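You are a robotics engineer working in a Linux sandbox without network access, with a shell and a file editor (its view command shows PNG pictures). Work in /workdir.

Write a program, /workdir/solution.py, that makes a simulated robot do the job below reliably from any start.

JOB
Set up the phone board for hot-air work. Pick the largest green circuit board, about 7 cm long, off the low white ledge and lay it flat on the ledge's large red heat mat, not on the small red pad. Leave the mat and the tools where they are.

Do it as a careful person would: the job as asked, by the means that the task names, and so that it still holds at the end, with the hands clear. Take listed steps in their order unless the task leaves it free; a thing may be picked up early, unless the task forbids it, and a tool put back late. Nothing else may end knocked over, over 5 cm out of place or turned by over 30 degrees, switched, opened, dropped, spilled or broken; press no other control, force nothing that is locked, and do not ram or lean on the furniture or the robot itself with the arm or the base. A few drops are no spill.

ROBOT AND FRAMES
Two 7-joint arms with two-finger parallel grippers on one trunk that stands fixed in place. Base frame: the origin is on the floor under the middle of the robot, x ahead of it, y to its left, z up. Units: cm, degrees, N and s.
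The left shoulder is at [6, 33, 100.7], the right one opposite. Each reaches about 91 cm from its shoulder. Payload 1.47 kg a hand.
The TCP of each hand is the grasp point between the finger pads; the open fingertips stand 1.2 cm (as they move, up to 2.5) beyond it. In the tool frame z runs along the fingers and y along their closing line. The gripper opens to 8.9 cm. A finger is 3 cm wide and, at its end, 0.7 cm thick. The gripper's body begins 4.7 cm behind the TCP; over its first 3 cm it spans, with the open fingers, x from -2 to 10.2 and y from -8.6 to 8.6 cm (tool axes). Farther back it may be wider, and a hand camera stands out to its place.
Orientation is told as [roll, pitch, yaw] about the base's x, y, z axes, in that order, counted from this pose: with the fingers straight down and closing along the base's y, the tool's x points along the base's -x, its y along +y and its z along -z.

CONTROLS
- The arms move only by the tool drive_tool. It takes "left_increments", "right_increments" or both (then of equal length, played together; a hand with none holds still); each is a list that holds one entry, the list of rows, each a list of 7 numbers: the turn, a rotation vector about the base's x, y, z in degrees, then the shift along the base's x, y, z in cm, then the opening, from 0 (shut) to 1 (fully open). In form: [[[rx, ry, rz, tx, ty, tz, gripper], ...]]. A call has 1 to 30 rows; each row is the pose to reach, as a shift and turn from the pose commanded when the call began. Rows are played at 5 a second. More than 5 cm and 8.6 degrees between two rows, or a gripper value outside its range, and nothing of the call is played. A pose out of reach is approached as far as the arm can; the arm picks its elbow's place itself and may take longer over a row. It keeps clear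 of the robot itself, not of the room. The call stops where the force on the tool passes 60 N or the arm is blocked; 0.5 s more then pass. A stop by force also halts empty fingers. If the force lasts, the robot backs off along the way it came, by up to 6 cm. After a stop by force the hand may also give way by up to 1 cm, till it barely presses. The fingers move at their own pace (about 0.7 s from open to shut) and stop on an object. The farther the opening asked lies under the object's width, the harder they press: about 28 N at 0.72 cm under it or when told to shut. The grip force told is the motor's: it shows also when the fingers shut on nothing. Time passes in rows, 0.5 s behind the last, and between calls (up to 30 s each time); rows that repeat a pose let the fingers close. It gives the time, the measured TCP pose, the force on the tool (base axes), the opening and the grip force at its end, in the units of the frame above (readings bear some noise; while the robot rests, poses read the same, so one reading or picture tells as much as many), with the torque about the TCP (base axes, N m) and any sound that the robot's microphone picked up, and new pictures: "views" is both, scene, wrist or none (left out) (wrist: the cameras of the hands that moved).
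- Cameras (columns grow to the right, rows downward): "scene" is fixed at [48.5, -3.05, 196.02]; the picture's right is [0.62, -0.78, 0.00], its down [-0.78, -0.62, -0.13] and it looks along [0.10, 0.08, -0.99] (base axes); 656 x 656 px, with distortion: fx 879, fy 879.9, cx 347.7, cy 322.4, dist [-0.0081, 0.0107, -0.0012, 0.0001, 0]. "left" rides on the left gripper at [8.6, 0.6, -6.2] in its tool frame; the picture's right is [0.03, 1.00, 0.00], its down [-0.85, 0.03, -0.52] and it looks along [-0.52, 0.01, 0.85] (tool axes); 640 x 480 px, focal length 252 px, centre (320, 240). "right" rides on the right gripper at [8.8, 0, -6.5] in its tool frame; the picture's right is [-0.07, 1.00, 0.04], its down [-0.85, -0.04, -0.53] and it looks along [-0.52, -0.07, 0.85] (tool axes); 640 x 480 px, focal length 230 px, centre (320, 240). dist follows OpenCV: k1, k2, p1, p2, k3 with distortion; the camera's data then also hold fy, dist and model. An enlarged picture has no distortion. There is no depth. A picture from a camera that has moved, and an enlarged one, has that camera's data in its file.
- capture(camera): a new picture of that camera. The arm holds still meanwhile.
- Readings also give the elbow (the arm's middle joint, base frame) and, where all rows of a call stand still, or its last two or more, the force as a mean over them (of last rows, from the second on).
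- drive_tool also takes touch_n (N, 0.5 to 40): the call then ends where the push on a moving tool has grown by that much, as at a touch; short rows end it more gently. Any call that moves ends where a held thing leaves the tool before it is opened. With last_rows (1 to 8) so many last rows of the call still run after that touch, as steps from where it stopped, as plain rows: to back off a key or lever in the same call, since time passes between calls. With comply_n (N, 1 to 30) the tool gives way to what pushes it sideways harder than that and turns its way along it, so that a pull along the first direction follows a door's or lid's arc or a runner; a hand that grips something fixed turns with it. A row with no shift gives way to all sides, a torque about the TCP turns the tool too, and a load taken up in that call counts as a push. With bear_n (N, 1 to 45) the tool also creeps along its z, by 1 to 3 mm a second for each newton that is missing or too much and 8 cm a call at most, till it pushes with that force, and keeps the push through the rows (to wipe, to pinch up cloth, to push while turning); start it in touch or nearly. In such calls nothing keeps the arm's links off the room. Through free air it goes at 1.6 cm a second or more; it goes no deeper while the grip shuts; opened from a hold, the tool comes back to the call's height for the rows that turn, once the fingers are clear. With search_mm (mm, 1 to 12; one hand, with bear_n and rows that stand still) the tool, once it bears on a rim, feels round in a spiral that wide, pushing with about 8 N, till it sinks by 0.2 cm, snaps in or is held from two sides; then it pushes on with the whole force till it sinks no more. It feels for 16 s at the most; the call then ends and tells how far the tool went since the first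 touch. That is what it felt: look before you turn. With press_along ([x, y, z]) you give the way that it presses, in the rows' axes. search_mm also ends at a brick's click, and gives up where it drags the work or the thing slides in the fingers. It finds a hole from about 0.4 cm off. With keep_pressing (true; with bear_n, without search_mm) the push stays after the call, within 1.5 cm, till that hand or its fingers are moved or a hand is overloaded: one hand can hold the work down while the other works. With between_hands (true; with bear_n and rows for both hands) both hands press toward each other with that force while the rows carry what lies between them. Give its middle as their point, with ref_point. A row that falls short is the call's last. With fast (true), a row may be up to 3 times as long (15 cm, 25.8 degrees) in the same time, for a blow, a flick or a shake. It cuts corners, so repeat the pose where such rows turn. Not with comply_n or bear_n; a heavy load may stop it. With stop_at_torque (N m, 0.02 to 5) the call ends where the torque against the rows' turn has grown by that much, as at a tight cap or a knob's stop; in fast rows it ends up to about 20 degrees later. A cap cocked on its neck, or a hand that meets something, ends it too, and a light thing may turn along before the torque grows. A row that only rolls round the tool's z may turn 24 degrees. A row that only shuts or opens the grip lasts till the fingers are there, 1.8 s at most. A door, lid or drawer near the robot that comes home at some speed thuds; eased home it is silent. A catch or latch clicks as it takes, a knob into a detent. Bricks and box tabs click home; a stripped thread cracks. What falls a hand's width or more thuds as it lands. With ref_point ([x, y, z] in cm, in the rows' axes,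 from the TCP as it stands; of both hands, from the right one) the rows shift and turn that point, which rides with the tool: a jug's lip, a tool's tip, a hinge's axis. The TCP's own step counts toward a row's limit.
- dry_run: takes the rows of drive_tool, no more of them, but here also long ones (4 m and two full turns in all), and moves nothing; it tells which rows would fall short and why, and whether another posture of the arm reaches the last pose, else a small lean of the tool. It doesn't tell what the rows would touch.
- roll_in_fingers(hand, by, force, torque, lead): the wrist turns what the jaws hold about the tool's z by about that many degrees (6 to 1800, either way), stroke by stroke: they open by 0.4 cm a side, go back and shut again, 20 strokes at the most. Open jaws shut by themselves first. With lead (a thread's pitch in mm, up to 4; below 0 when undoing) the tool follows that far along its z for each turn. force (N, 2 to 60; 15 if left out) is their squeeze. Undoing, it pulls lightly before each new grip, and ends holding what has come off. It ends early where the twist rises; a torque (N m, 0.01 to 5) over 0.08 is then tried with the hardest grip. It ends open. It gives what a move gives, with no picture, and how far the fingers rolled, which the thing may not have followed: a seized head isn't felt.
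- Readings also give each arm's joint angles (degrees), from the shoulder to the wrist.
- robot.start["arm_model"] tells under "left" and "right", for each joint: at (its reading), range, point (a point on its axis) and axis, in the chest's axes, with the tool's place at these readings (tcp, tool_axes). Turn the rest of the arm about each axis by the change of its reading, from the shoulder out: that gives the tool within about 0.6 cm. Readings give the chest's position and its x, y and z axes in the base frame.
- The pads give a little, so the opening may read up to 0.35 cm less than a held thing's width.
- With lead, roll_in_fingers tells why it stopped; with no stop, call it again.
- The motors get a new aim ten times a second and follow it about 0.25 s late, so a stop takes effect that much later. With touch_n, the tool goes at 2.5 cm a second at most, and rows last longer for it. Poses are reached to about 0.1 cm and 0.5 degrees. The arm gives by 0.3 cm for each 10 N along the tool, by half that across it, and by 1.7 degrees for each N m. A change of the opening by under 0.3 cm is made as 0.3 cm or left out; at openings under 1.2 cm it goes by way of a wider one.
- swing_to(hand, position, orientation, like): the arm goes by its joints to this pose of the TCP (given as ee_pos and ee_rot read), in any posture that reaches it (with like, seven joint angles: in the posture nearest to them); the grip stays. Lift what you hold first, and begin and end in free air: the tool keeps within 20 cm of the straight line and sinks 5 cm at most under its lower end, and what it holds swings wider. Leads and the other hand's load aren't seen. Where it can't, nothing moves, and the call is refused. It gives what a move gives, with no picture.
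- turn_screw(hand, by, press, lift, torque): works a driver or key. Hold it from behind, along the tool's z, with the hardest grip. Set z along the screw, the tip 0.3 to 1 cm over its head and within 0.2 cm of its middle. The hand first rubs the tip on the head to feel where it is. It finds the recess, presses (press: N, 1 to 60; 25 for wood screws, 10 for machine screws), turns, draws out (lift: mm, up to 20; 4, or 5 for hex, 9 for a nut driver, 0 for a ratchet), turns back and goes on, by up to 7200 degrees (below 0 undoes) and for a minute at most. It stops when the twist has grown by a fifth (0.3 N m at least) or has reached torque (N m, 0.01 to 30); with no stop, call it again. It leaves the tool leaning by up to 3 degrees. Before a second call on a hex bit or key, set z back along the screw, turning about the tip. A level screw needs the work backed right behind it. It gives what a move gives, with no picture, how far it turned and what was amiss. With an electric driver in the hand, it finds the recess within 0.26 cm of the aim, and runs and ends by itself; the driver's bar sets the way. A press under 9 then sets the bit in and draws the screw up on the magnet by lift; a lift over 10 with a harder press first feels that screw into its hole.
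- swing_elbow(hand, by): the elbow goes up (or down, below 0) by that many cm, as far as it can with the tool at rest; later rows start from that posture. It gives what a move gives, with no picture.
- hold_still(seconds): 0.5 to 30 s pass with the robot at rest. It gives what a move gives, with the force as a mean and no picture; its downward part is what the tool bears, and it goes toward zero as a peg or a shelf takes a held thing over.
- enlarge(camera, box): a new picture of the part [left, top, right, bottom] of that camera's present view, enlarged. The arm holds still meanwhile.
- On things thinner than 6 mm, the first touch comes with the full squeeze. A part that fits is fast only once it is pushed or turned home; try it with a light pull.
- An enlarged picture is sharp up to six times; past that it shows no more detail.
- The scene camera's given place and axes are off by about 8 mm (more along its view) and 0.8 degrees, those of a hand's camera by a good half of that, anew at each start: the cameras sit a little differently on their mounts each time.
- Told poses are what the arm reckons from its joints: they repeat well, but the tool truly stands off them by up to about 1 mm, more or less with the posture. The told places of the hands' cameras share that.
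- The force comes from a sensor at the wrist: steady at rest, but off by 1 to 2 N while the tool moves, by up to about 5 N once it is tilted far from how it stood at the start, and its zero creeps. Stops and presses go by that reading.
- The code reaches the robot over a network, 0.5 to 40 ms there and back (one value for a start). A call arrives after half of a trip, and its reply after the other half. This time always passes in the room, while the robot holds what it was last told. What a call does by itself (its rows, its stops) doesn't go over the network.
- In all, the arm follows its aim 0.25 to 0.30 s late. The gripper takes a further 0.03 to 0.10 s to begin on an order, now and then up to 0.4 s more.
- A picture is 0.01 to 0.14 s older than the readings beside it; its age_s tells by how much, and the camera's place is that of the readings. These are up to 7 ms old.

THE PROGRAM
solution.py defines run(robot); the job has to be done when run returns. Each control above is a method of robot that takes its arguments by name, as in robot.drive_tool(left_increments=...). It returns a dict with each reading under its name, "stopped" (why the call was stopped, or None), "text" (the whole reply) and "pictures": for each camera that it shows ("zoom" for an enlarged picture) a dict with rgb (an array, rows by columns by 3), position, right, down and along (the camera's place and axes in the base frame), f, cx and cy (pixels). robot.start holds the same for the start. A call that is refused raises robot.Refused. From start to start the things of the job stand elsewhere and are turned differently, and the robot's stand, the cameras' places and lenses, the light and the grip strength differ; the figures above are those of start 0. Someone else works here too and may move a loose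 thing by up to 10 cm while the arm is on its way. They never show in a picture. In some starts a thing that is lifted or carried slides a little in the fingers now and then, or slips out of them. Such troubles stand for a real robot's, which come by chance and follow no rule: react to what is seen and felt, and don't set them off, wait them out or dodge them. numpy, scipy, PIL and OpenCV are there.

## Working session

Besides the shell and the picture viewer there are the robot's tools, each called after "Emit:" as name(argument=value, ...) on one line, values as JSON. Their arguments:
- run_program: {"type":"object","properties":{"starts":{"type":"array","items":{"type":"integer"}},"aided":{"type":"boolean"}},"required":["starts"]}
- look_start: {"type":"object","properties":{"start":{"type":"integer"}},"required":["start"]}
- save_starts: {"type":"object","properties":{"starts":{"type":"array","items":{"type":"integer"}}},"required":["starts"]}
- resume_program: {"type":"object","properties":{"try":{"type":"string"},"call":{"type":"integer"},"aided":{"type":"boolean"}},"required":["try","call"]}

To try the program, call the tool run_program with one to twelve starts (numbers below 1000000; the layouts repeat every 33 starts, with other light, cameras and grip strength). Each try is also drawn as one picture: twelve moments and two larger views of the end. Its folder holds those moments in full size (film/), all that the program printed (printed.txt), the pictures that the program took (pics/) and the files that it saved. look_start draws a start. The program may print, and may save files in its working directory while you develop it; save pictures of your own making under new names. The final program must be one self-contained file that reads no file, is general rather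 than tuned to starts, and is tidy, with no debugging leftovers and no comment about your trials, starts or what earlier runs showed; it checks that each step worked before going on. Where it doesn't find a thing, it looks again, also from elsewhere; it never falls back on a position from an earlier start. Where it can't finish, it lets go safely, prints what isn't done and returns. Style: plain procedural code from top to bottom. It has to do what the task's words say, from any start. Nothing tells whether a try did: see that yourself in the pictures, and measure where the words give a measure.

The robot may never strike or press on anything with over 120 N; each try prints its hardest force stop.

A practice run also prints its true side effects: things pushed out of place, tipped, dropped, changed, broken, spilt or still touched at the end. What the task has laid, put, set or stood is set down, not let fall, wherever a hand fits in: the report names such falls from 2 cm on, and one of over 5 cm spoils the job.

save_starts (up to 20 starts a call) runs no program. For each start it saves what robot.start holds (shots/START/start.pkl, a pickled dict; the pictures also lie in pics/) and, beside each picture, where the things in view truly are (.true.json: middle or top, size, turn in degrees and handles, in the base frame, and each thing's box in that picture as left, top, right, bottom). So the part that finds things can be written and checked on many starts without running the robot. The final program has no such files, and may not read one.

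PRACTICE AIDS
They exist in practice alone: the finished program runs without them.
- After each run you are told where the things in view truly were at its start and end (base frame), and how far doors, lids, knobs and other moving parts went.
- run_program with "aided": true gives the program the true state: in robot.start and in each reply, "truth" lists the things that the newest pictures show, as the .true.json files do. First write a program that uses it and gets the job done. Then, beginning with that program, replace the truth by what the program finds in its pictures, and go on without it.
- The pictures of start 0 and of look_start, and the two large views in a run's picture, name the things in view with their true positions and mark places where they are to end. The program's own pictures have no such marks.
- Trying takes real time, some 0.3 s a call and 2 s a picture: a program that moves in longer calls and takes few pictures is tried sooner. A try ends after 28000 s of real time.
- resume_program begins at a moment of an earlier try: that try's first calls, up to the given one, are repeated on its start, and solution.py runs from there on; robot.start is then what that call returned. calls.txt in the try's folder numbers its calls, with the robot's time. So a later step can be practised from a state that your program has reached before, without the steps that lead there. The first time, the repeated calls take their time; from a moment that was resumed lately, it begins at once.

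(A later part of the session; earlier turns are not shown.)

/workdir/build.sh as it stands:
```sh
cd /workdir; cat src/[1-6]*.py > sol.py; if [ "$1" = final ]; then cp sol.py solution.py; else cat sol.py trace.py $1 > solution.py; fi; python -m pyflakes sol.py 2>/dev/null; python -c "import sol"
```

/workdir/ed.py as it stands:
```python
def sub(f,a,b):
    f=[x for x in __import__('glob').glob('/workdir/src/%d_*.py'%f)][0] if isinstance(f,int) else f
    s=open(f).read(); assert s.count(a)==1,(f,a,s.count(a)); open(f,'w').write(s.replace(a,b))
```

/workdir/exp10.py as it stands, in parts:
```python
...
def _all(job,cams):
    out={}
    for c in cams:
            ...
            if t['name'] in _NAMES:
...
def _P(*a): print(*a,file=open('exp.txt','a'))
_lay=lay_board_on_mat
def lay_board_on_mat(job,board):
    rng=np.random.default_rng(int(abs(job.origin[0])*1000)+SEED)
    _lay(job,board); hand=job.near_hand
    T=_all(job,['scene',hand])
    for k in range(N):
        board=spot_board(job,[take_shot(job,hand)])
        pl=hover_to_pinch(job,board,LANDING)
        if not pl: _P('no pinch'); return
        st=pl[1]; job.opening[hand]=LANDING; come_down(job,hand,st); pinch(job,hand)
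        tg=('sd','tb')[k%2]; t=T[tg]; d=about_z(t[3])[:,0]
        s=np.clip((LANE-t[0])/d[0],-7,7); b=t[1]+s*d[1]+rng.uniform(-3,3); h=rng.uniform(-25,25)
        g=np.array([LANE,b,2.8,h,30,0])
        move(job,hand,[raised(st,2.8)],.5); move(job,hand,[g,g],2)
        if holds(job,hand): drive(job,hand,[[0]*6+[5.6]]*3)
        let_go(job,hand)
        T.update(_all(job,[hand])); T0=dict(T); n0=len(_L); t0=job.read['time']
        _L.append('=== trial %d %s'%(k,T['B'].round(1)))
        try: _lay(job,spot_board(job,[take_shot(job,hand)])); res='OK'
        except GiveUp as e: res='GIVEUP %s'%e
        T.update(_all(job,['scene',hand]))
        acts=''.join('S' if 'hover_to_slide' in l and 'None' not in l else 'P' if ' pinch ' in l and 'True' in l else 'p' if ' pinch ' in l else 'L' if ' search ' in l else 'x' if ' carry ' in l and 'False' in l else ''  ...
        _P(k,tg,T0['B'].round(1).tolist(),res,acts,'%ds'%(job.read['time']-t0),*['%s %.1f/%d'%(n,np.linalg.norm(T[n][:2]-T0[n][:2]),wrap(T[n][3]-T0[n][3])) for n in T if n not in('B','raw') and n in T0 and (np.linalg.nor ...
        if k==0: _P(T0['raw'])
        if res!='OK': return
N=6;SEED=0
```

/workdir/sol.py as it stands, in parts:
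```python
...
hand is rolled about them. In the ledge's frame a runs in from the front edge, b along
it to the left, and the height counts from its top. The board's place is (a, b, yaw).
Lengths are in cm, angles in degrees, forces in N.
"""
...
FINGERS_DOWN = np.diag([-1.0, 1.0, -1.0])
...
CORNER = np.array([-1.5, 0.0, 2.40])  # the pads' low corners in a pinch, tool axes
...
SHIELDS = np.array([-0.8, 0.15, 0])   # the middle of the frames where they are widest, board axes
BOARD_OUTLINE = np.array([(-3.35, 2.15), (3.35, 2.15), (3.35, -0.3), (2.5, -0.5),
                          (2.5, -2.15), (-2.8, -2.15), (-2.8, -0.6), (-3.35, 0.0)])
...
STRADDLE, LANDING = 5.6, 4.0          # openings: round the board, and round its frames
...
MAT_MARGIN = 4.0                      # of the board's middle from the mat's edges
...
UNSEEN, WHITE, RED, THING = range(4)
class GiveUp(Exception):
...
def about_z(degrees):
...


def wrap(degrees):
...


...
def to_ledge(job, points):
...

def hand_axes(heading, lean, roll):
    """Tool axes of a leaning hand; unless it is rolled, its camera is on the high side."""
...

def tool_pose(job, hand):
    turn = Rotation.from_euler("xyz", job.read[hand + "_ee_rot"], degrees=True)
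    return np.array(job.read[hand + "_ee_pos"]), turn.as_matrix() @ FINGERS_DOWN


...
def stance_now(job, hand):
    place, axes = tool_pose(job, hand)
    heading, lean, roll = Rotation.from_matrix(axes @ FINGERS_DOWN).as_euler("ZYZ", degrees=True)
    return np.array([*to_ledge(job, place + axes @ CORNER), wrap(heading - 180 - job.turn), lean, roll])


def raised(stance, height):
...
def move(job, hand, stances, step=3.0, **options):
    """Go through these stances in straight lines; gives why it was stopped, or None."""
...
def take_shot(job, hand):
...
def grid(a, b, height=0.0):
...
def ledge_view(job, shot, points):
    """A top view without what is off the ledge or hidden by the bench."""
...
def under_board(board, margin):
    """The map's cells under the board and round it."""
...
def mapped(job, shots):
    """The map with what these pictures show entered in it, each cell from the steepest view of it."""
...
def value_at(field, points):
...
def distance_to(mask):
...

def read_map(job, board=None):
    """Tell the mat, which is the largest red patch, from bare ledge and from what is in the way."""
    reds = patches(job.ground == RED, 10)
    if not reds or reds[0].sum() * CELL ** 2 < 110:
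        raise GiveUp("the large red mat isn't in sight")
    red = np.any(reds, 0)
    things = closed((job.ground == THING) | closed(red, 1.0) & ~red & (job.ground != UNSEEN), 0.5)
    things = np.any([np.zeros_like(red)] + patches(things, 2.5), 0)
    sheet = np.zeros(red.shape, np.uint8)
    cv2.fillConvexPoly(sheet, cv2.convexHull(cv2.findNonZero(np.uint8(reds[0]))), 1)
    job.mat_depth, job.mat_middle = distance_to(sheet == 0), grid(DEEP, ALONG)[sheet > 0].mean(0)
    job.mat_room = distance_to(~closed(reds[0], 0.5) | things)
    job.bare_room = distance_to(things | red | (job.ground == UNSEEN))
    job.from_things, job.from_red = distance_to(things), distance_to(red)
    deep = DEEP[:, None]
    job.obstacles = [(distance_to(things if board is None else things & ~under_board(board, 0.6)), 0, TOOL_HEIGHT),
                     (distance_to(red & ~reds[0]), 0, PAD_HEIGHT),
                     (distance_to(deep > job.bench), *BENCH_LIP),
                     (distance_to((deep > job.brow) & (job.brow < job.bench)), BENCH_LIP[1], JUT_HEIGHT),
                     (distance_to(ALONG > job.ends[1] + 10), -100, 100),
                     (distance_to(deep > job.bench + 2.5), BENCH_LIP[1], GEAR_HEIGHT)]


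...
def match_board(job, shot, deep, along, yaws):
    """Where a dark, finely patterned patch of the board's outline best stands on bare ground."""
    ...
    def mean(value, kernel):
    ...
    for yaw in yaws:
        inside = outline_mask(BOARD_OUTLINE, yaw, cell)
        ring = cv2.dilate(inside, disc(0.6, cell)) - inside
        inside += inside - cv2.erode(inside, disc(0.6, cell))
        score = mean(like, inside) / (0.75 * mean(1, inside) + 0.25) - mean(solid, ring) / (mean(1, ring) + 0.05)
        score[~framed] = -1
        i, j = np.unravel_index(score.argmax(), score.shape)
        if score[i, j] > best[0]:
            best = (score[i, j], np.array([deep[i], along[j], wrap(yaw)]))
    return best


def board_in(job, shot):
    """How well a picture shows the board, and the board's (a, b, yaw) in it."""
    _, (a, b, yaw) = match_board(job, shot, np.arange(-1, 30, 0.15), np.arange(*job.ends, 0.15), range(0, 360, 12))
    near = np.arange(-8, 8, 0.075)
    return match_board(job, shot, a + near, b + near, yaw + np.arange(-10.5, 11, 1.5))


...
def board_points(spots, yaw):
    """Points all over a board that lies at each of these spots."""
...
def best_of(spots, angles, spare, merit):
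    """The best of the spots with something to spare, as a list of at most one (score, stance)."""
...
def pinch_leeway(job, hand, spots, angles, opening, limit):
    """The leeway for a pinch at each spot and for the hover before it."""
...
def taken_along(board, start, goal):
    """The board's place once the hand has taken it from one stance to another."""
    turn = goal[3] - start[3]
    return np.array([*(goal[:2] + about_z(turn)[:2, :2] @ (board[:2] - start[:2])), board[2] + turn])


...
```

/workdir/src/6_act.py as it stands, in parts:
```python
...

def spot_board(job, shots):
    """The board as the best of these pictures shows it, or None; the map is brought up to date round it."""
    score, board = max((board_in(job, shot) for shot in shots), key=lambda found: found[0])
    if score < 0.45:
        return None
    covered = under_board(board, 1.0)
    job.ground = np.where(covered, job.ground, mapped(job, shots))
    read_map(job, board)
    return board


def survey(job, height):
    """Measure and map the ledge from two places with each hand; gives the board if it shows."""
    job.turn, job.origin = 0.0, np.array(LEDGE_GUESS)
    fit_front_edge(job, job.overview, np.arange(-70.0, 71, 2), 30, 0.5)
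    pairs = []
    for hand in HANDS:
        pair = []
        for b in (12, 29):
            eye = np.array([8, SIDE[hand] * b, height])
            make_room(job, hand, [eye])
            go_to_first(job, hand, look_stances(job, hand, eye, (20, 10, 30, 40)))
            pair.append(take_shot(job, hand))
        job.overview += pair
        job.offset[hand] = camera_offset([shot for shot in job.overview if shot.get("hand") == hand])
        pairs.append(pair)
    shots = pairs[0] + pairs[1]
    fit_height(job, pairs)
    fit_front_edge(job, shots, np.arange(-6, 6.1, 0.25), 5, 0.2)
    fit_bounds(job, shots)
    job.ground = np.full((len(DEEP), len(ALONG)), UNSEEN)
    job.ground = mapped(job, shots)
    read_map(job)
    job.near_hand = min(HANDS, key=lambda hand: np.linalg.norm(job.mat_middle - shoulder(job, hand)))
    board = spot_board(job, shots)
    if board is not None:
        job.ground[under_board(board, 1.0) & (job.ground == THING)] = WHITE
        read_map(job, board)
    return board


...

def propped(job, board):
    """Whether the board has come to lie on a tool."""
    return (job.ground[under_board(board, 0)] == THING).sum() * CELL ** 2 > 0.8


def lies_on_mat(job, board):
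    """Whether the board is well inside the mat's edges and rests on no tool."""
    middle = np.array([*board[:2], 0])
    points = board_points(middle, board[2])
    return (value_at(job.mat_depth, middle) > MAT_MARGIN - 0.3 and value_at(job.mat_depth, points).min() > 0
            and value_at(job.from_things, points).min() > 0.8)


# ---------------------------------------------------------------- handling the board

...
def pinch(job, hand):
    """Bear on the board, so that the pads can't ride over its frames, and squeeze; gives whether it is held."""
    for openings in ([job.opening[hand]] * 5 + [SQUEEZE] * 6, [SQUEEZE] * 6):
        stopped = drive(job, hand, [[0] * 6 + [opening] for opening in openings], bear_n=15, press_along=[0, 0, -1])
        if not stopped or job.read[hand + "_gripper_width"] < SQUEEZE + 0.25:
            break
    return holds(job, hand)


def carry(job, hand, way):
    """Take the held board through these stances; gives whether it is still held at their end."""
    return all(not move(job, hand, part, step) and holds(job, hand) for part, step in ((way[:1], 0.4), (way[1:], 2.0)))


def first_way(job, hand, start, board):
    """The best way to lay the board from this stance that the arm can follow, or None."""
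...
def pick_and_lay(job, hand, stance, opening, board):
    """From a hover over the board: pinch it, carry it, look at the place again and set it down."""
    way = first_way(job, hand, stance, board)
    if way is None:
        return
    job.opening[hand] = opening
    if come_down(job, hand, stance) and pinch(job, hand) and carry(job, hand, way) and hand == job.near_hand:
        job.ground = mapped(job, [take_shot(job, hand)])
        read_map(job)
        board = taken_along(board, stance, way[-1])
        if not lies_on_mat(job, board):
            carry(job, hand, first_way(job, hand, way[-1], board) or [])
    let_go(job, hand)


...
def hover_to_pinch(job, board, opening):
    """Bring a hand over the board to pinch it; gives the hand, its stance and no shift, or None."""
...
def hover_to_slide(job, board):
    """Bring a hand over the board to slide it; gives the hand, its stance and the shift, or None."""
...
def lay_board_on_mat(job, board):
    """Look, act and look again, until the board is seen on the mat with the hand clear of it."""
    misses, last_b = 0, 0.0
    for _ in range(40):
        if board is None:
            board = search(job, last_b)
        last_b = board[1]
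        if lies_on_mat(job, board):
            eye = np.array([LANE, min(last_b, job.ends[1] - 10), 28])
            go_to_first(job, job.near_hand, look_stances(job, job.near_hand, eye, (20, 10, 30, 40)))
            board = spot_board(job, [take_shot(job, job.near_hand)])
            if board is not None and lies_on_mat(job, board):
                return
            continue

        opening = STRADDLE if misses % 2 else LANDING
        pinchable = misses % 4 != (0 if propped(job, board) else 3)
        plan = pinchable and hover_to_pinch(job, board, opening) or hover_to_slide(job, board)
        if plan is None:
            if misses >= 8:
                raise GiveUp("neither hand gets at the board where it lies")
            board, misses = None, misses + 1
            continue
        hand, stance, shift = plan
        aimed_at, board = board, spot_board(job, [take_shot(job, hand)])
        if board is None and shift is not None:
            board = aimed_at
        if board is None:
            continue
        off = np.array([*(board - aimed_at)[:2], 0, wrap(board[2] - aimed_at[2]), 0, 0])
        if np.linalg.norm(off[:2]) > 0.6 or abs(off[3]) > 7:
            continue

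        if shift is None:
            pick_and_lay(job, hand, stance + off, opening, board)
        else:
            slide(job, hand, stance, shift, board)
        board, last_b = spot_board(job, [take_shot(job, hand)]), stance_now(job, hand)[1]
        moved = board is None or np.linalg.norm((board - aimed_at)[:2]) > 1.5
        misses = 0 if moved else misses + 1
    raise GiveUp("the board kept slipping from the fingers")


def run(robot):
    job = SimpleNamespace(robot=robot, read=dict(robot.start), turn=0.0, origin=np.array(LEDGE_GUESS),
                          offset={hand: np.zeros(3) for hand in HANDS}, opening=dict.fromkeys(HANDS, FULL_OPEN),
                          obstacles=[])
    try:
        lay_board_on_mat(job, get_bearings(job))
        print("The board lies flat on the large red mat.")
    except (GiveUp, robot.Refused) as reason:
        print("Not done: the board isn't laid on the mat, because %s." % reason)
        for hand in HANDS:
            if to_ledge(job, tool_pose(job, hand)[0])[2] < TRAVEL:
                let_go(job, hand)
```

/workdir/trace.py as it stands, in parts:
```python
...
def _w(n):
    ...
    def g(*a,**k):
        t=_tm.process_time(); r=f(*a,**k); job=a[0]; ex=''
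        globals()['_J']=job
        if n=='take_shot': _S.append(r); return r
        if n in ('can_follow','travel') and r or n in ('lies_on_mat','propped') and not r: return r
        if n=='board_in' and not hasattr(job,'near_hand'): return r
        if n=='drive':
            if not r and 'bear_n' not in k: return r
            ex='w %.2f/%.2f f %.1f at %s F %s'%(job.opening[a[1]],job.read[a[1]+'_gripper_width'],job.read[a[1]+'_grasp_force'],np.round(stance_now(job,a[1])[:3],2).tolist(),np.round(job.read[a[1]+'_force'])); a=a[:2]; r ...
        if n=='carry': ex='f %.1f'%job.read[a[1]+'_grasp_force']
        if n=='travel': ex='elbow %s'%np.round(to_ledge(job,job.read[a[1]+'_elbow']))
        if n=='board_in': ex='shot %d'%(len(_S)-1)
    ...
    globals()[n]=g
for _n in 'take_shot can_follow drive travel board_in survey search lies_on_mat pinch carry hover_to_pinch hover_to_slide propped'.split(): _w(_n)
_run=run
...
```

View /workdir/m1.png

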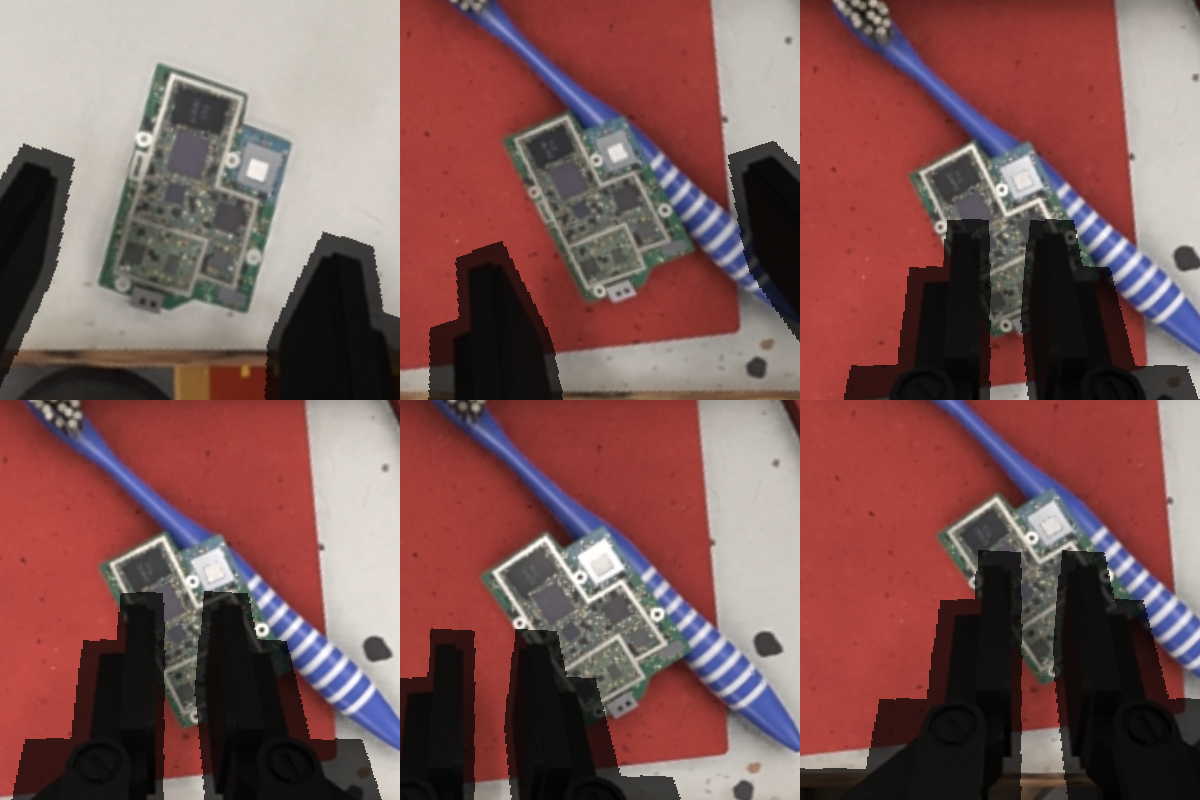

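```bash
cd /workdir && cp -r src src_bak27 && grep -n 'board\[2\]\|aimed_at\[2\]' src/*.py | wc -l && cat > e.py <<'EOF'
from ed import sub
import glob
for f in glob.glob('src/*.py'):
    s=open(f).read(); open(f,'w').write(s.replace('board[2]','board[3]'))
sub(1,'''The board's place is (a, b, yaw).
Lengths are in cm, angles in degrees, forces in N.''','''The board's place is (a, b, height,
yaw, pitch, roll). Lengths are in cm, angles in degrees, forces in N.''')
sub(1,'''BOARD_OUTLINE =''','''FACE_HEIGHT = 0.35                    # of the parts on the board
BOARD_OUTLINE =''')
sub(1,'''def tool_pose(job, hand):''','''def hand_angles(axes):
    heading, lean, roll = Rotation.from_matrix(axes @ FINGERS_DOWN).as_euler("ZYZ", degrees=True)
    return wrap(heading - 180), lean, roll


def board_axes(board):
    return Rotation.from_euler("ZYX", board[3:], degrees=True).as_matrix()


def levelled(board):
    return board * [1, 1, 0, 1, 0, 0]


def propped(board):
    """Whether the board is tilted or held up by something under it."""
    return np.hypot(*board[4:]) > 4 or board[2] > 0.7


def moved_with(stance, board, place):
    """The stance that goes with the board when that comes to another place."""
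    turn = board_axes(place) @ board_axes(board).T
    return np.array([*(place[:3] + turn @ (stance - board)[:3]), *hand_angles(turn @ hand_axes(*stance[3:]))])


def tool_pose(job, hand):''')
sub(1,'''    heading, lean, roll = Rotation.from_matrix(axes @ FINGERS_DOWN).as_euler("ZYZ", degrees=True)
    return np.array([*to_ledge(job, place + axes @ CORNER), wrap(heading - 180 - job.turn), lean, roll])''',
'''    return np.array([*to_ledge(job, place + axes @ CORNER), *hand_angles(about_z(-job.turn) @ axes)])''')
sub(4,'np.array([deep[i], along[j], wrap(yaw)])','np.array([deep[i], along[j], 0, wrap(yaw), 0, 0])')
sub(4,'''    """How well a picture shows the board, and the board's (a, b, yaw) in it."""
    _, (a, b, yaw) = match_board(job, shot, np.arange(-1, 30, 0.15), np.arange(*job.ends, 0.15), range(0, 360, 12))
    near = np.arange(-8, 8, 0.075)
    return match_board(job, shot, a + near, b + near, yaw + np.arange(-10.5, 11, 1.5))
''','''    """How well a picture shows the board's outline, and the board's place if it lies flat."""
    _, board = match_board(job, shot, np.arange(-1, 30, 0.15), np.arange(*job.ends, 0.15), range(0, 360, 12))
    near = np.arange(-8, 8, 0.075)
    return match_board(job, shot, board[0] + near, board[1] + near, board[3] + np.arange(-10.5, 11, 1.5))


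def marks_in(job, shot):
    """The small marks that show on the ledge below the camera: where they seem to be, and how they look."""
    cell, b = 0.035, to_ledge(job, shot["position"])[1]
    points = grid(np.arange(-1, 22, cell), np.arange(b - 16, b + 16, cell), FACE_HEIGHT)
    colour, seen = ledge_view(job, shot, points)
    grey = np.uint8(60 * np.log(colour.mean(-1) / 8 + 1))
    keys, looks = cv2.SIFT_create(contrastThreshold=0.02).detectAndCompute(grey, np.uint8(seen))
    if not keys:
        return np.zeros((0, 3)), np.zeros((0, 128), np.float32)
    return points[0, 0] + cell * np.array([(key.pt[1], key.pt[0], 0) for key in keys]), looks


def learn_face(job, shot, board):
    """Keep the marks on the flat board, to know it again wherever it may come to lie."""
    points, looks = marks_in(job, shot)
    local = (points - board[:3]) @ board_axes(board)
    on_board = (abs(local[:, :2]) < BOARD_OUTLINE.max(0) - 0.25).all(1)
    job.face = local[on_board], looks[on_board]


def face_in(job, shot):
    """The board's place from the marks on its face, with its tilt if many of them show; or None."""
    points, looks = marks_in(job, shot)
    nearest = cv2.BFMatcher().knnMatch(job.face[1], looks, 2) if len(looks) > 1 else []
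    pairs = np.array([(one.queryIdx, one.trainIdx) for one, two in nearest if one.distance < 0.85 * two.distance])
    if len(pairs) < 12:
        return None
    local, points = job.face[0][pairs[:, 0]], points[pairs[:, 1]]
    likeness, agree = cv2.estimateAffinePartial2D(local[:, :2].copy(), points[:, :2].copy(), ransacReprojThreshold=0.5)
    if agree.sum() < 12 or not 0.8 < np.hypot(*likeness[:, 0]) < 1.25:
        return None
    eye = to_ledge(job, shot["position"] + shot["axes"] @ job.offset[shot["hand"]])

    def errors(board):
        rays = board[:3] + local @ board_axes(board).T - eye
        return (eye + rays * (FACE_HEIGHT - eye[2]) / rays[:, 2:] - points)[agree.ravel() > 0, :2].ravel()

    flat = np.array([*likeness[:, 2], 0, np.degrees(np.arctan2(likeness[1, 0], likeness[0, 0])), 0, 0])
    if agree.sum() < 25:
        return flat
    board = optimize.least_squares(errors, flat, loss="cauchy", f_scale=0.05, x_scale=[1, 1, 1, 20, 20, 20]).x
    return board if propped(board) else levelled(board)
''')
sub(4,'''def read_map(job, board=None):
    """Tell the mat, which is the largest red patch, from bare ledge and from what is in the way."""''','''def read_map(job, by_touch=False):
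    """Tell the mat, the largest red patch, from bare ledge and obstacles, but for those left to the touch."""''')
sub(4,'distance_to(things if board is None else things & ~under_board(board, 0.6))','distance_to(things & np.logical_not(by_touch))')
sub(5,'''    spots = [*board[:2], 0] + (SHIELDS + shifts[:, None] * [1, 0, 0]) @ about_z(board[3]).T
    options = []
    for heading in wrap(board[3] + np.array([0, 180])):
        for lean in (25, 30, 35, 40):
            spare = pinch_leeway(job, hand, spots, (heading, lean, 0), opening, 0.6)
            options += best_of(spots, (heading, lean, 0), spare, -0.3 * abs(shifts) - 0.02 * abs(lean - 30))''',
'''    spots = board[:3] + (SHIELDS + shifts[:, None] * [1, 0, 0]) @ board_axes(board).T
    options = []
    for heading in (0, 180):
        for lean in (25, 30, 35, 40):
            angles = hand_angles(board_axes(board) @ hand_axes(heading, lean, 0))
            spare = pinch_leeway(job, hand, spots, angles, opening, 0.6)
            options += best_of(spots, angles, spare, -0.3 * abs(shifts) - 0.02 * abs(lean - 30))''')
sub(5,'''    return np.array([*(goal[:2] + about_z(turn)[:2, :2] @ (board[:2] - start[:2])), board[3] + turn])''',
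'''    return np.array([*(goal[:2] + about_z(turn)[:2, :2] @ (board - start)[:2]), 0, board[3] + turn, 0, 0])''')
sub(5,'''"""The board's place once the hand has taken it from one stance to another."""''','''"""Where the level board will lie once the hand has taken it from one stance to another."""''')
s=open('src/6_act.py').read()
a=s.index('def spot_board'); b=s.index('def survey')
s=s[:a]+'''def spot_board(job, shots):
    """The board as these pictures show it, or None; the map is brought up to date round it."""
    board = face_in(job, shots[-1]) if job.face else None
    if board is None:
        score, board = max((board_in(job, shot) for shot in shots), key=lambda found: found[0])
        if score < 0.45:
            return None
    job.ground = np.where(under_board(board, 1.0), job.ground, mapped(job, shots))
    read_map(job)
    return board


'''+s[b:]
a=s.index('def propped'); b=s.index('# ---------------------------------------------------------------- handling')
s=s[:a]+'''def lies_on_mat(job, board, room=0.2):
    """Whether the board is flat, well inside the mat's edges and this far from any tool."""
    points = board_points(board[:3], board[3])
    return (not propped(board) and value_at(job.mat_depth, board[:3]) > MAT_MARGIN - 0.3
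            and value_at(job.mat_depth, points).min() > 0 and value_at(job.from_things, points).min() > room)


'''+s[b:]
open('src/6_act.py','w').write(s)
sub(6,'''= WHITE
        read_map(job, board)''','''= WHITE
        read_map(job)''')
sub(6,'''    way = first_way(job, hand, stance, board)
    if way is None:''','''    level = moved_with(stance, board, levelled(board))
    way = first_way(job, hand, level, board)
    if way is None:''')
sub(6,'''        board = taken_along(board, stance, way[-1])
        if not lies_on_mat(job, board):''','''        board = taken_along(board, level, way[-1])
        if not lies_on_mat(job, board, 0.8):''')
sub(6,'propped(job, board):\n        for part','propped(board):\n        for part')
sub(6,'''        opening = STRADDLE if misses % 2 else LANDING
        pinchable = misses % 4 != (0 if propped(job, board) else 3)
        plan = pinchable and hover_to_pinch(job, board, opening) or hover_to_slide(job, board)
''','''        read_map(job, by_touch=under_board(board, 3.0 if propped(board) or misses > 1 else 0.4))
        opening = STRADDLE if misses % 4 == 1 else LANDING
        plan = misses % 4 < 3 and hover_to_pinch(job, board, opening) or hover_to_slide(job, board)
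''')
sub(6,'''        aimed_at, board = board, spot_board(job, [take_shot(job, hand)])
''','''        shot = take_shot(job, hand)
        aimed_at, board = board, spot_board(job, [shot])
''')
sub(6,'''        if board is None:
            continue
        off = np.array([*(board - aimed_at)[:2], 0, wrap(board[3] - aimed_at[2]), 0, 0])
        if np.linalg.norm(off[:2]) > 0.6 or abs(off[3]) > 7:
            continue
''','''        if board is None or (abs(wrap(board - aimed_at)) > [0.6, 0.6, 1.0, 7, 9, 9]).any():
            continue
''')
sub(6,'''            pick_and_lay(job, hand, stance + off, opening, board)''','''            if not job.face:
                learn_face(job, shot, board)
            pick_and_lay(job, hand, moved_with(stance, aimed_at, board), opening, board)''')
sub(6,'obstacles=[])','obstacles=[], face=None)')
sub(6,'''    for openings in ([job''','''    move(job, hand, [raised(stance_now(job, hand), -0.25)], step=0.1)
    for openings in ([job''')
sub(6,'(way[1:], 2.0)','(way[1:], 2.5)')
sub(5,'spots = [*board[:2], 0.2] + local @ about_z(board[3]).T','spots = board[:3] + (local + [0, 0, 0.2]) @ board_axes(board).T')
sub('trace.py','hover_to_slide propped','hover_to_slide face_in')
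sub('trace.py',"if not r and 'bear_n' not in k: return r","if not r and 'bear_n' not in k and job.read[a[1]+'_force'][2]<4: return r")
sub('exp10.py',"    _lay(job,board); hand=job.near_hand\n    T=_all(job,['scene',hand])","    T=_all(job,['scene','left','right']); _lay(job,board); hand=job.near_hand\n    T.update(_all(job,['scene',hand]))")
sub('exp10.py',"        if k==0: _P(T0['raw'])\n","")
sub('exp10.py',"T0['B'].round(1).tolist(),res","T0['B'].round(1).tolist(),T0['raw']['tilt'],res")
EOF
python e.py && sh build.sh exp10.py
```

```text
10
```

Emit:
run_program(starts=[2,1,4], aided=true)

```text
start 2: the program ran to its end; ended at 348 s after 244 calls; force stops 0; side effects: none; picture: runs/028_start2/film.png
truly, at the start (base frame, cm): donor board middle [60.9, -9.4, 73.0], turned 1.0 degrees; worn heat mat top [65.7, 27.1, 73.0], turned -89.0 degrees; precision screwdriver middle [63.4, 2.5, 73.7], turned -150.0 degrees; warmer dial middle [79.2, -7.1, 83.4], turned to 0.0 degrees (shut 0.0, open 270.0); clear wrapper film middle [70.6, -1.9, 73.1], its own corners [[66.8, 0.8, 73.5], [68.3, -6.0, 72.8], [74.4, -4.6, 72.8], [72.9, 2.1, 73.6]], 100% lying open; warmer power switch middle [79.7, -2.5, 83.5], turned to -0.0 degrees (shut 0.0, open 24.0); opened phone middle [75.4, 1.0, 78.7], turned -89.0 degrees; UV curing lamp middle [82.2, -30.1, 82.7], turned -89.0 degrees; red laminating pad middle [71.1, 6.6, 73.1], turned -68.0 degrees; charger power switch middle [90.4, -15.9, 80.2], turned to -0.0 degrees (shut 0.0, open 24.0); scratched circuit board middle [78.9, -42.7, 78.4], turned -81.0 degrees; screen warmer middle [91.1, -1.7, 83.6], turned -89.0 degrees; old toothbrush middle [68.4, 19.8, 73.7], turned -127.0 degrees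; blue port board middle [77.4, 24.2, 78.6], turned -33.0 degrees; SIM reader flex cable middle [78.1, 21.0, 78.6], turned 40.0 degrees; cell charger middle [96.1, -17.4, 80.3], turned -89.0 degrees
truly, at the end (base frame, cm): donor board middle [66.1, 30.8, 73.2], turned 0.0 degrees; worn heat mat top [66.1, 27.2, 73.0], turned -89.0 degrees; old toothbrush middle [70.2, 20.0, 73.7], turned -135.0 degrees; blue port board middle [77.4, 24.2, 78.6], turned -33.0 degrees; SIM reader flex cable middle [78.1, 21.0, 78.6], turned 40.0 degrees; camera bracket middle [84.4, 34.5, 78.8], turned -73.0 degrees; buzzer module middle [81.6, 45.1, 78.9], turned -74.0 degrees; scratched circuit board middle [78.9, -42.7, 78.4], turned -81.0 degrees; light sensor board middle [86.7, 32.2, 78.6], turned -59.0 degrees; display label card middle [84.7, 18.8, 78.6], turned -21.0 degrees; headphone jack board middle [82.1, 48.4, 78.6], turned -38.0 degrees; used paper wipe middle [87.3, 38.0, 78.7], its own corners [[84.7, 40.8, 78.6], [87.0, 34.3, 78.6], [89.8, 35.3, 78.6], [87.6, 41.8, 78.6]], 100% lying open; red laminating pad middle [71.5, 6.7, 73.1], turned -69.0 degrees; black SIM tray middle [87.5, 22.2, 78.7], turned -2.0 degrees; port cover middle [83.6, 48.8, 78.7], turned 48.0 degrees; blue SIM tray middle [89.5, 25.1, 78.7], turned -12.0 degrees
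truly, parts that move: warmer dial turns from 0 (shut) to 270 (open) degrees: 0 at the start, 0 to 0 on the way, 0 at the end; warmer power switch turns from 0 (shut) to 24 (open) degrees: -0 at the start, -0 to -0 on the way, -0 at the end; charger power switch turns from 0 (shut) to 24 (open) degrees: -0 at the start, -0 to -0 on the way, -0 at the end
The board lies flat on the large red mat.

start 1: the program ran to its end; ended at 505 s after 322 calls; force stops 0; side effects: none; picture: runs/028_start1/film.png
truly, at the start (base frame, cm): donor board middle [57.5, -5.2, 73.1], turned -1.0 degrees; worn heat mat top [59.3, 35.5, 73.1], turned -90.0 degrees; warmer dial middle [75.7, 0.3, 83.5], turned to 0.0 degrees (shut 0.0, open 270.0); warmer power switch middle [75.9, 4.8, 83.6], turned to -0.0 degrees (shut 0.0, open 24.0); UV curing lamp middle [80.4, -22.5, 82.8], turned -85.0 degrees; opened phone middle [71.3, 8.1, 78.8], turned -85.0 degrees; blue port board middle [71.6, 31.3, 78.7], turned -29.0 degrees; old toothbrush middle [61.9, 28.2, 73.8], turned -127.0 degrees; clear wrapper film middle [66.7, 4.8, 73.1], its own corners [[62.8, 7.2, 73.6], [64.8, 0.5, 72.9], [70.7, 2.3, 72.9], [68.7, 8.9, 73.7]], 100% lying open; charger power switch middle [87.5, -7.7, 80.3], turned to -0.0 degrees (shut 0.0, open 24.0); SIM reader flex cable middle [72.4, 28.4, 79.4], turned 46.0 degrees; precision screwdriver middle [59.2, 8.7, 73.8], turned -146.0 degrees; camera bracket middle [77.8, 42.1, 78.9], turned -69.0 degrees; screen warmer middle [87.1, 6.5, 83.7], turned -85.0 degrees; light sensor board middle [80.3, 40.0, 78.7], turned -55.0 degrees; scratched circuit board middle [81.0, -35.1, 78.5], turned -97.0 degrees
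truly, at the end (base frame, cm): donor board middle [58.2, 31.5, 73.3], turned 8.0 degrees; worn heat mat top [59.5, 35.6, 73.1], turned -90.0 degrees; old toothbrush middle [62.9, 27.3, 73.8], turned -142.0 degrees; blue port board middle [71.6, 31.3, 78.7], turned -29.0 degrees; SIM reader flex cable middle [72.4, 28.4, 79.4], turned 46.0 degrees; red laminating pad middle [66.8, 13.2, 73.2], turned -63.0 degrees; precision screwdriver middle [59.5, 8.3, 73.8], turned -150.0 degrees; display label card middle [79.2, 26.4, 78.7], turned -17.0 degrees; camera bracket middle [77.8, 42.1, 78.9], turned -69.0 degrees; light sensor board middle [80.3, 40.0, 78.7], turned -55.0 degrees; black SIM tray middle [81.8, 30.0, 78.8], turned 2.0 degrees; opened phone middle [71.3, 8.1, 78.8], turned -85.0 degrees; buzzer module middle [74.3, 52.5, 79.0], turned -70.0 degrees; blue SIM tray middle [83.6, 33.1, 78.8], turned -8.0 degrees; UV curing lamp middle [80.4, -22.5, 82.8], turned -85.0 degrees; used paper wipe middle [80.4, 45.9, 78.8], its own corners [[77.7, 48.4, 78.7], [80.4, 42.1, 78.7], [83.2, 43.3, 78.7], [80.5, 49.6, 78.7]], 100% lying open
truly, parts that move: warmer dial turns from 0 (shut) to 270 (open) degrees: 0 at the start, 0 to 0 on the way, 0 at the end; warmer power switch turns from 0 (shut) to 24 (open) degrees: -0 at the start, -0 to -0 on the way, -0 at the end; charger power switch turns from 0 (shut) to 24 (open) degrees: -0 at the start, -0 to -0 on the way, -0 at the end
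The board lies flat on the large red mat.

start 4: the program ran to its end; ended at 397 s after 265 calls; force stops 1, the hardest at 67 N; side effects: none; picture: runs/028_start4/film.png
truly, at the start (base frame, cm): donor board middle [52.5, -11.8, 72.7], turned -12.0 degrees; worn heat mat top [53.4, 26.1, 72.8], turned -94.0 degrees; warmer dial middle [70.1, -6.9, 83.1], turned to 0.0 degrees (shut 0.0, open 270.0); opened phone middle [65.5, -3.4, 78.5], turned -84.0 degrees; warmer power switch middle [70.4, -2.4, 83.2], turned to -0.0 degrees (shut 0.0, open 24.0); precision screwdriver middle [53.8, 1.8, 73.5], turned -147.0 degrees; clear wrapper film middle [61.2, -2.3, 72.8], its own corners [[57.3, 0.2, 73.2], [59.2, -6.4, 72.6], [65.2, -4.8, 72.6], [63.3, 1.9, 73.3]], 100% lying open; red laminating pad middle [61.4, 6.5, 72.8], turned -65.0 degrees; old toothbrush middle [55.5, 18.7, 73.5], turned -131.0 degrees; screen warmer middle [81.7, -1.0, 83.3], turned -86.0 degrees; UV start key middle [74.1, -33.6, 87.0], slid to -0.0 (shut 0.0, open 0.2); UV curing lamp middle [74.3, -29.8, 82.4], turned -86.0 degrees; charger power switch middle [81.7, -15.2, 79.9], turned to -0.0 degrees (shut 0.0, open 24.0); blue port board middle [66.7, 24.2, 78.4], turned -30.0 degrees; SIM reader flex cable middle [67.7, 21.1, 78.4], turned 44.0 degrees; cell charger middle [87.5, -16.4, 80.0], turned -86.0 degrees
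truly, at the end (base frame, cm): donor board middle [53.9, 24.4, 72.9], turned -20.0 degrees; worn heat mat top [53.8, 26.1, 72.8], turned -93.0 degrees; old toothbrush middle [56.1, 18.5, 73.5], turned -120.0 degrees; scratched circuit board middle [71.6, -42.5, 78.2], turned -78.0 degrees; phone back cover middle [76.2, -48.6, 79.5], turned -90.0 degrees; SIM reader flex cable middle [67.7, 21.1, 78.4], turned 44.0 degrees; keypad phone middle [76.2, -48.6, 78.7], turned -90.0 degrees; UV curing lamp middle [74.3, -29.8, 82.4], turned -86.0 degrees; precision screwdriver middle [53.8, 1.8, 73.5], turned -147.0 degrees; red laminating pad middle [61.4, 6.5, 72.8], turned -65.0 degrees; display label card middle [74.2, 19.2, 78.4], turned -18.0 degrees; clear wrapper film middle [61.1, -2.2, 72.8], its own corners [[57.2, 0.3, 73.2], [59.0, -6.4, 72.6], [65.0, -4.8, 72.6], [63.2, 1.9, 73.3]], 100% lying open; opened phone middle [65.5, -3.4, 78.5], turned -84.0 degrees; warmer power switch middle [70.4, -2.4, 83.2], turned to -0.0 degrees (shut 0.0, open 24.0); silicone repair mat middle [79.7, 32.8, 78.3], turned -86.0 degrees; warmer dial middle [70.1, -6.9, 83.1], turned to 0.0 degrees (shut 0.0, open 270.0)
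truly, parts that move: warmer dial turns from 0 (shut) to 270 (open) degrees: 0 at the start, 0 to 0 on the way, 0 at the end; warmer power switch turns from 0 (shut) to 24 (open) degrees: -0 at the start, -0 to -0 on the way, -0 at the end; UV start key slides from 0 (shut) to 2 (open) mm: -0 at the start, -0 to -0 on the way, -0 at the end; charger power switch turns from 0 (shut) to 24 (open) degrees: -0 at the start, -0 to -0 on the way, -0 at the end
The board lies flat on the large red mat.
```

```bash
cd /workdir && tail -n 30 runs/028*/exp.txt | cut -c1-200; grep -B3 ' pinch ' runs/028_start1/log.txt | head -12 | cut -c1-150
```

```text
==> runs/028_start1/exp.txt <==
0 sd [14.2, 34.8, 0.3, 1.0] 0 OK LP 69s
1 tb [7.2, 19.4, 1.4, -21.0] 0 OK P 23s tb 1.1/-14
2 sd [6.7, 6.9, 1.2, -6.0] 22 OK P 39s
3 tb [7.3, 17.6, 0.8, 3.0] 17 OK PSP 85s
4 sd [6.7, 6.4, 1.2, 1.0] 24 OK PxPx 58s
5 tb [6.9, 24.6, 0.3, 4.0] 0 OK S 17s

==> runs/028_start2/exp.txt <==
0 sd [7.1, 5.2, 1.2, 0.0] 21 OK P 39s
1 tb [6.8, 31.1, 0.3, 1.0] 0 OK  3s
2 sd [6.6, 28.0, 0.3, 1.0] 0 OK  2s
3 tb [6.4, 23.3, 0.3, -2.0] 0 OK P 22s
4 sd [6.5, 4.3, 1.3, -24.0] 19 OK Px 30s sd 1.4/-8
5 tb [7.0, 11.1, 0.9, -19.0] 11 OK pP 48s tb 1.5/-9 pad 0.3/-1

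==> runs/028_start4/exp.txt <==
0 sd [8.2, 26.0, 0.3, 1.0] 0 OK L 7s
1 tb [7.2, 16.7, 1.0, 28.0] 18 OK ppPxSP 106s tb 0.6/2
2 sd [6.7, 14.2, 1.2, 30.0] 16 OK Px 31s
3 tb [7.0, 13.9, 1.3, -26.0] 15 OK PxP 51s tb 0.1/8
4 sd [7.9, 20.9, 0.3, -24.0] 0 OK  3s
5 tb [7.7, 21.5, 0.3, -23.0] 0 OK  2s
 34.0 board_in  -> (0.86 [3.6, -9.2, 0.0, -6.0, 0.0, 0.0]) shot 4
 39.1 drive left -> : the force on the tool chan w 4.00/4.00 f 0.0 at [2.85, -8.94, 0.04] F [0. 0. 0.]
 43.4 drive left -> None w 2.70/2.95 f 15.3 at [3.04, -9.21, 0.13] F [-1.  3. 15.]
 43.4 pinch left -> False 
--
 50.0 face_in  -> [3.8, -9.6, 0.0, -6.1, -0.0, 0.0] 
 54.2 drive left -> : the force on the tool chan w 5.60/5.63 f 0.0 at [2.99, -9.44, -0.28] F [0. 0. 0.]
 58.9 drive left -> None w 2.70/3.20 f 16.1 at [3.23, -9.68, 0.11] F [-3.  3. 15.]
 58.9 pinch left -> True 
--
 87.0 drive left -> : the force on the tool chan w 4.00/3.96 f 0.0 at [5.19, 37.52, 0.13] F [0. 0. 0.]
 88.3 drive left -> None w 4.00/3.96 f 0.1 at [5.19, 37.53, 0.12] F [-1.  0.  4.]
```

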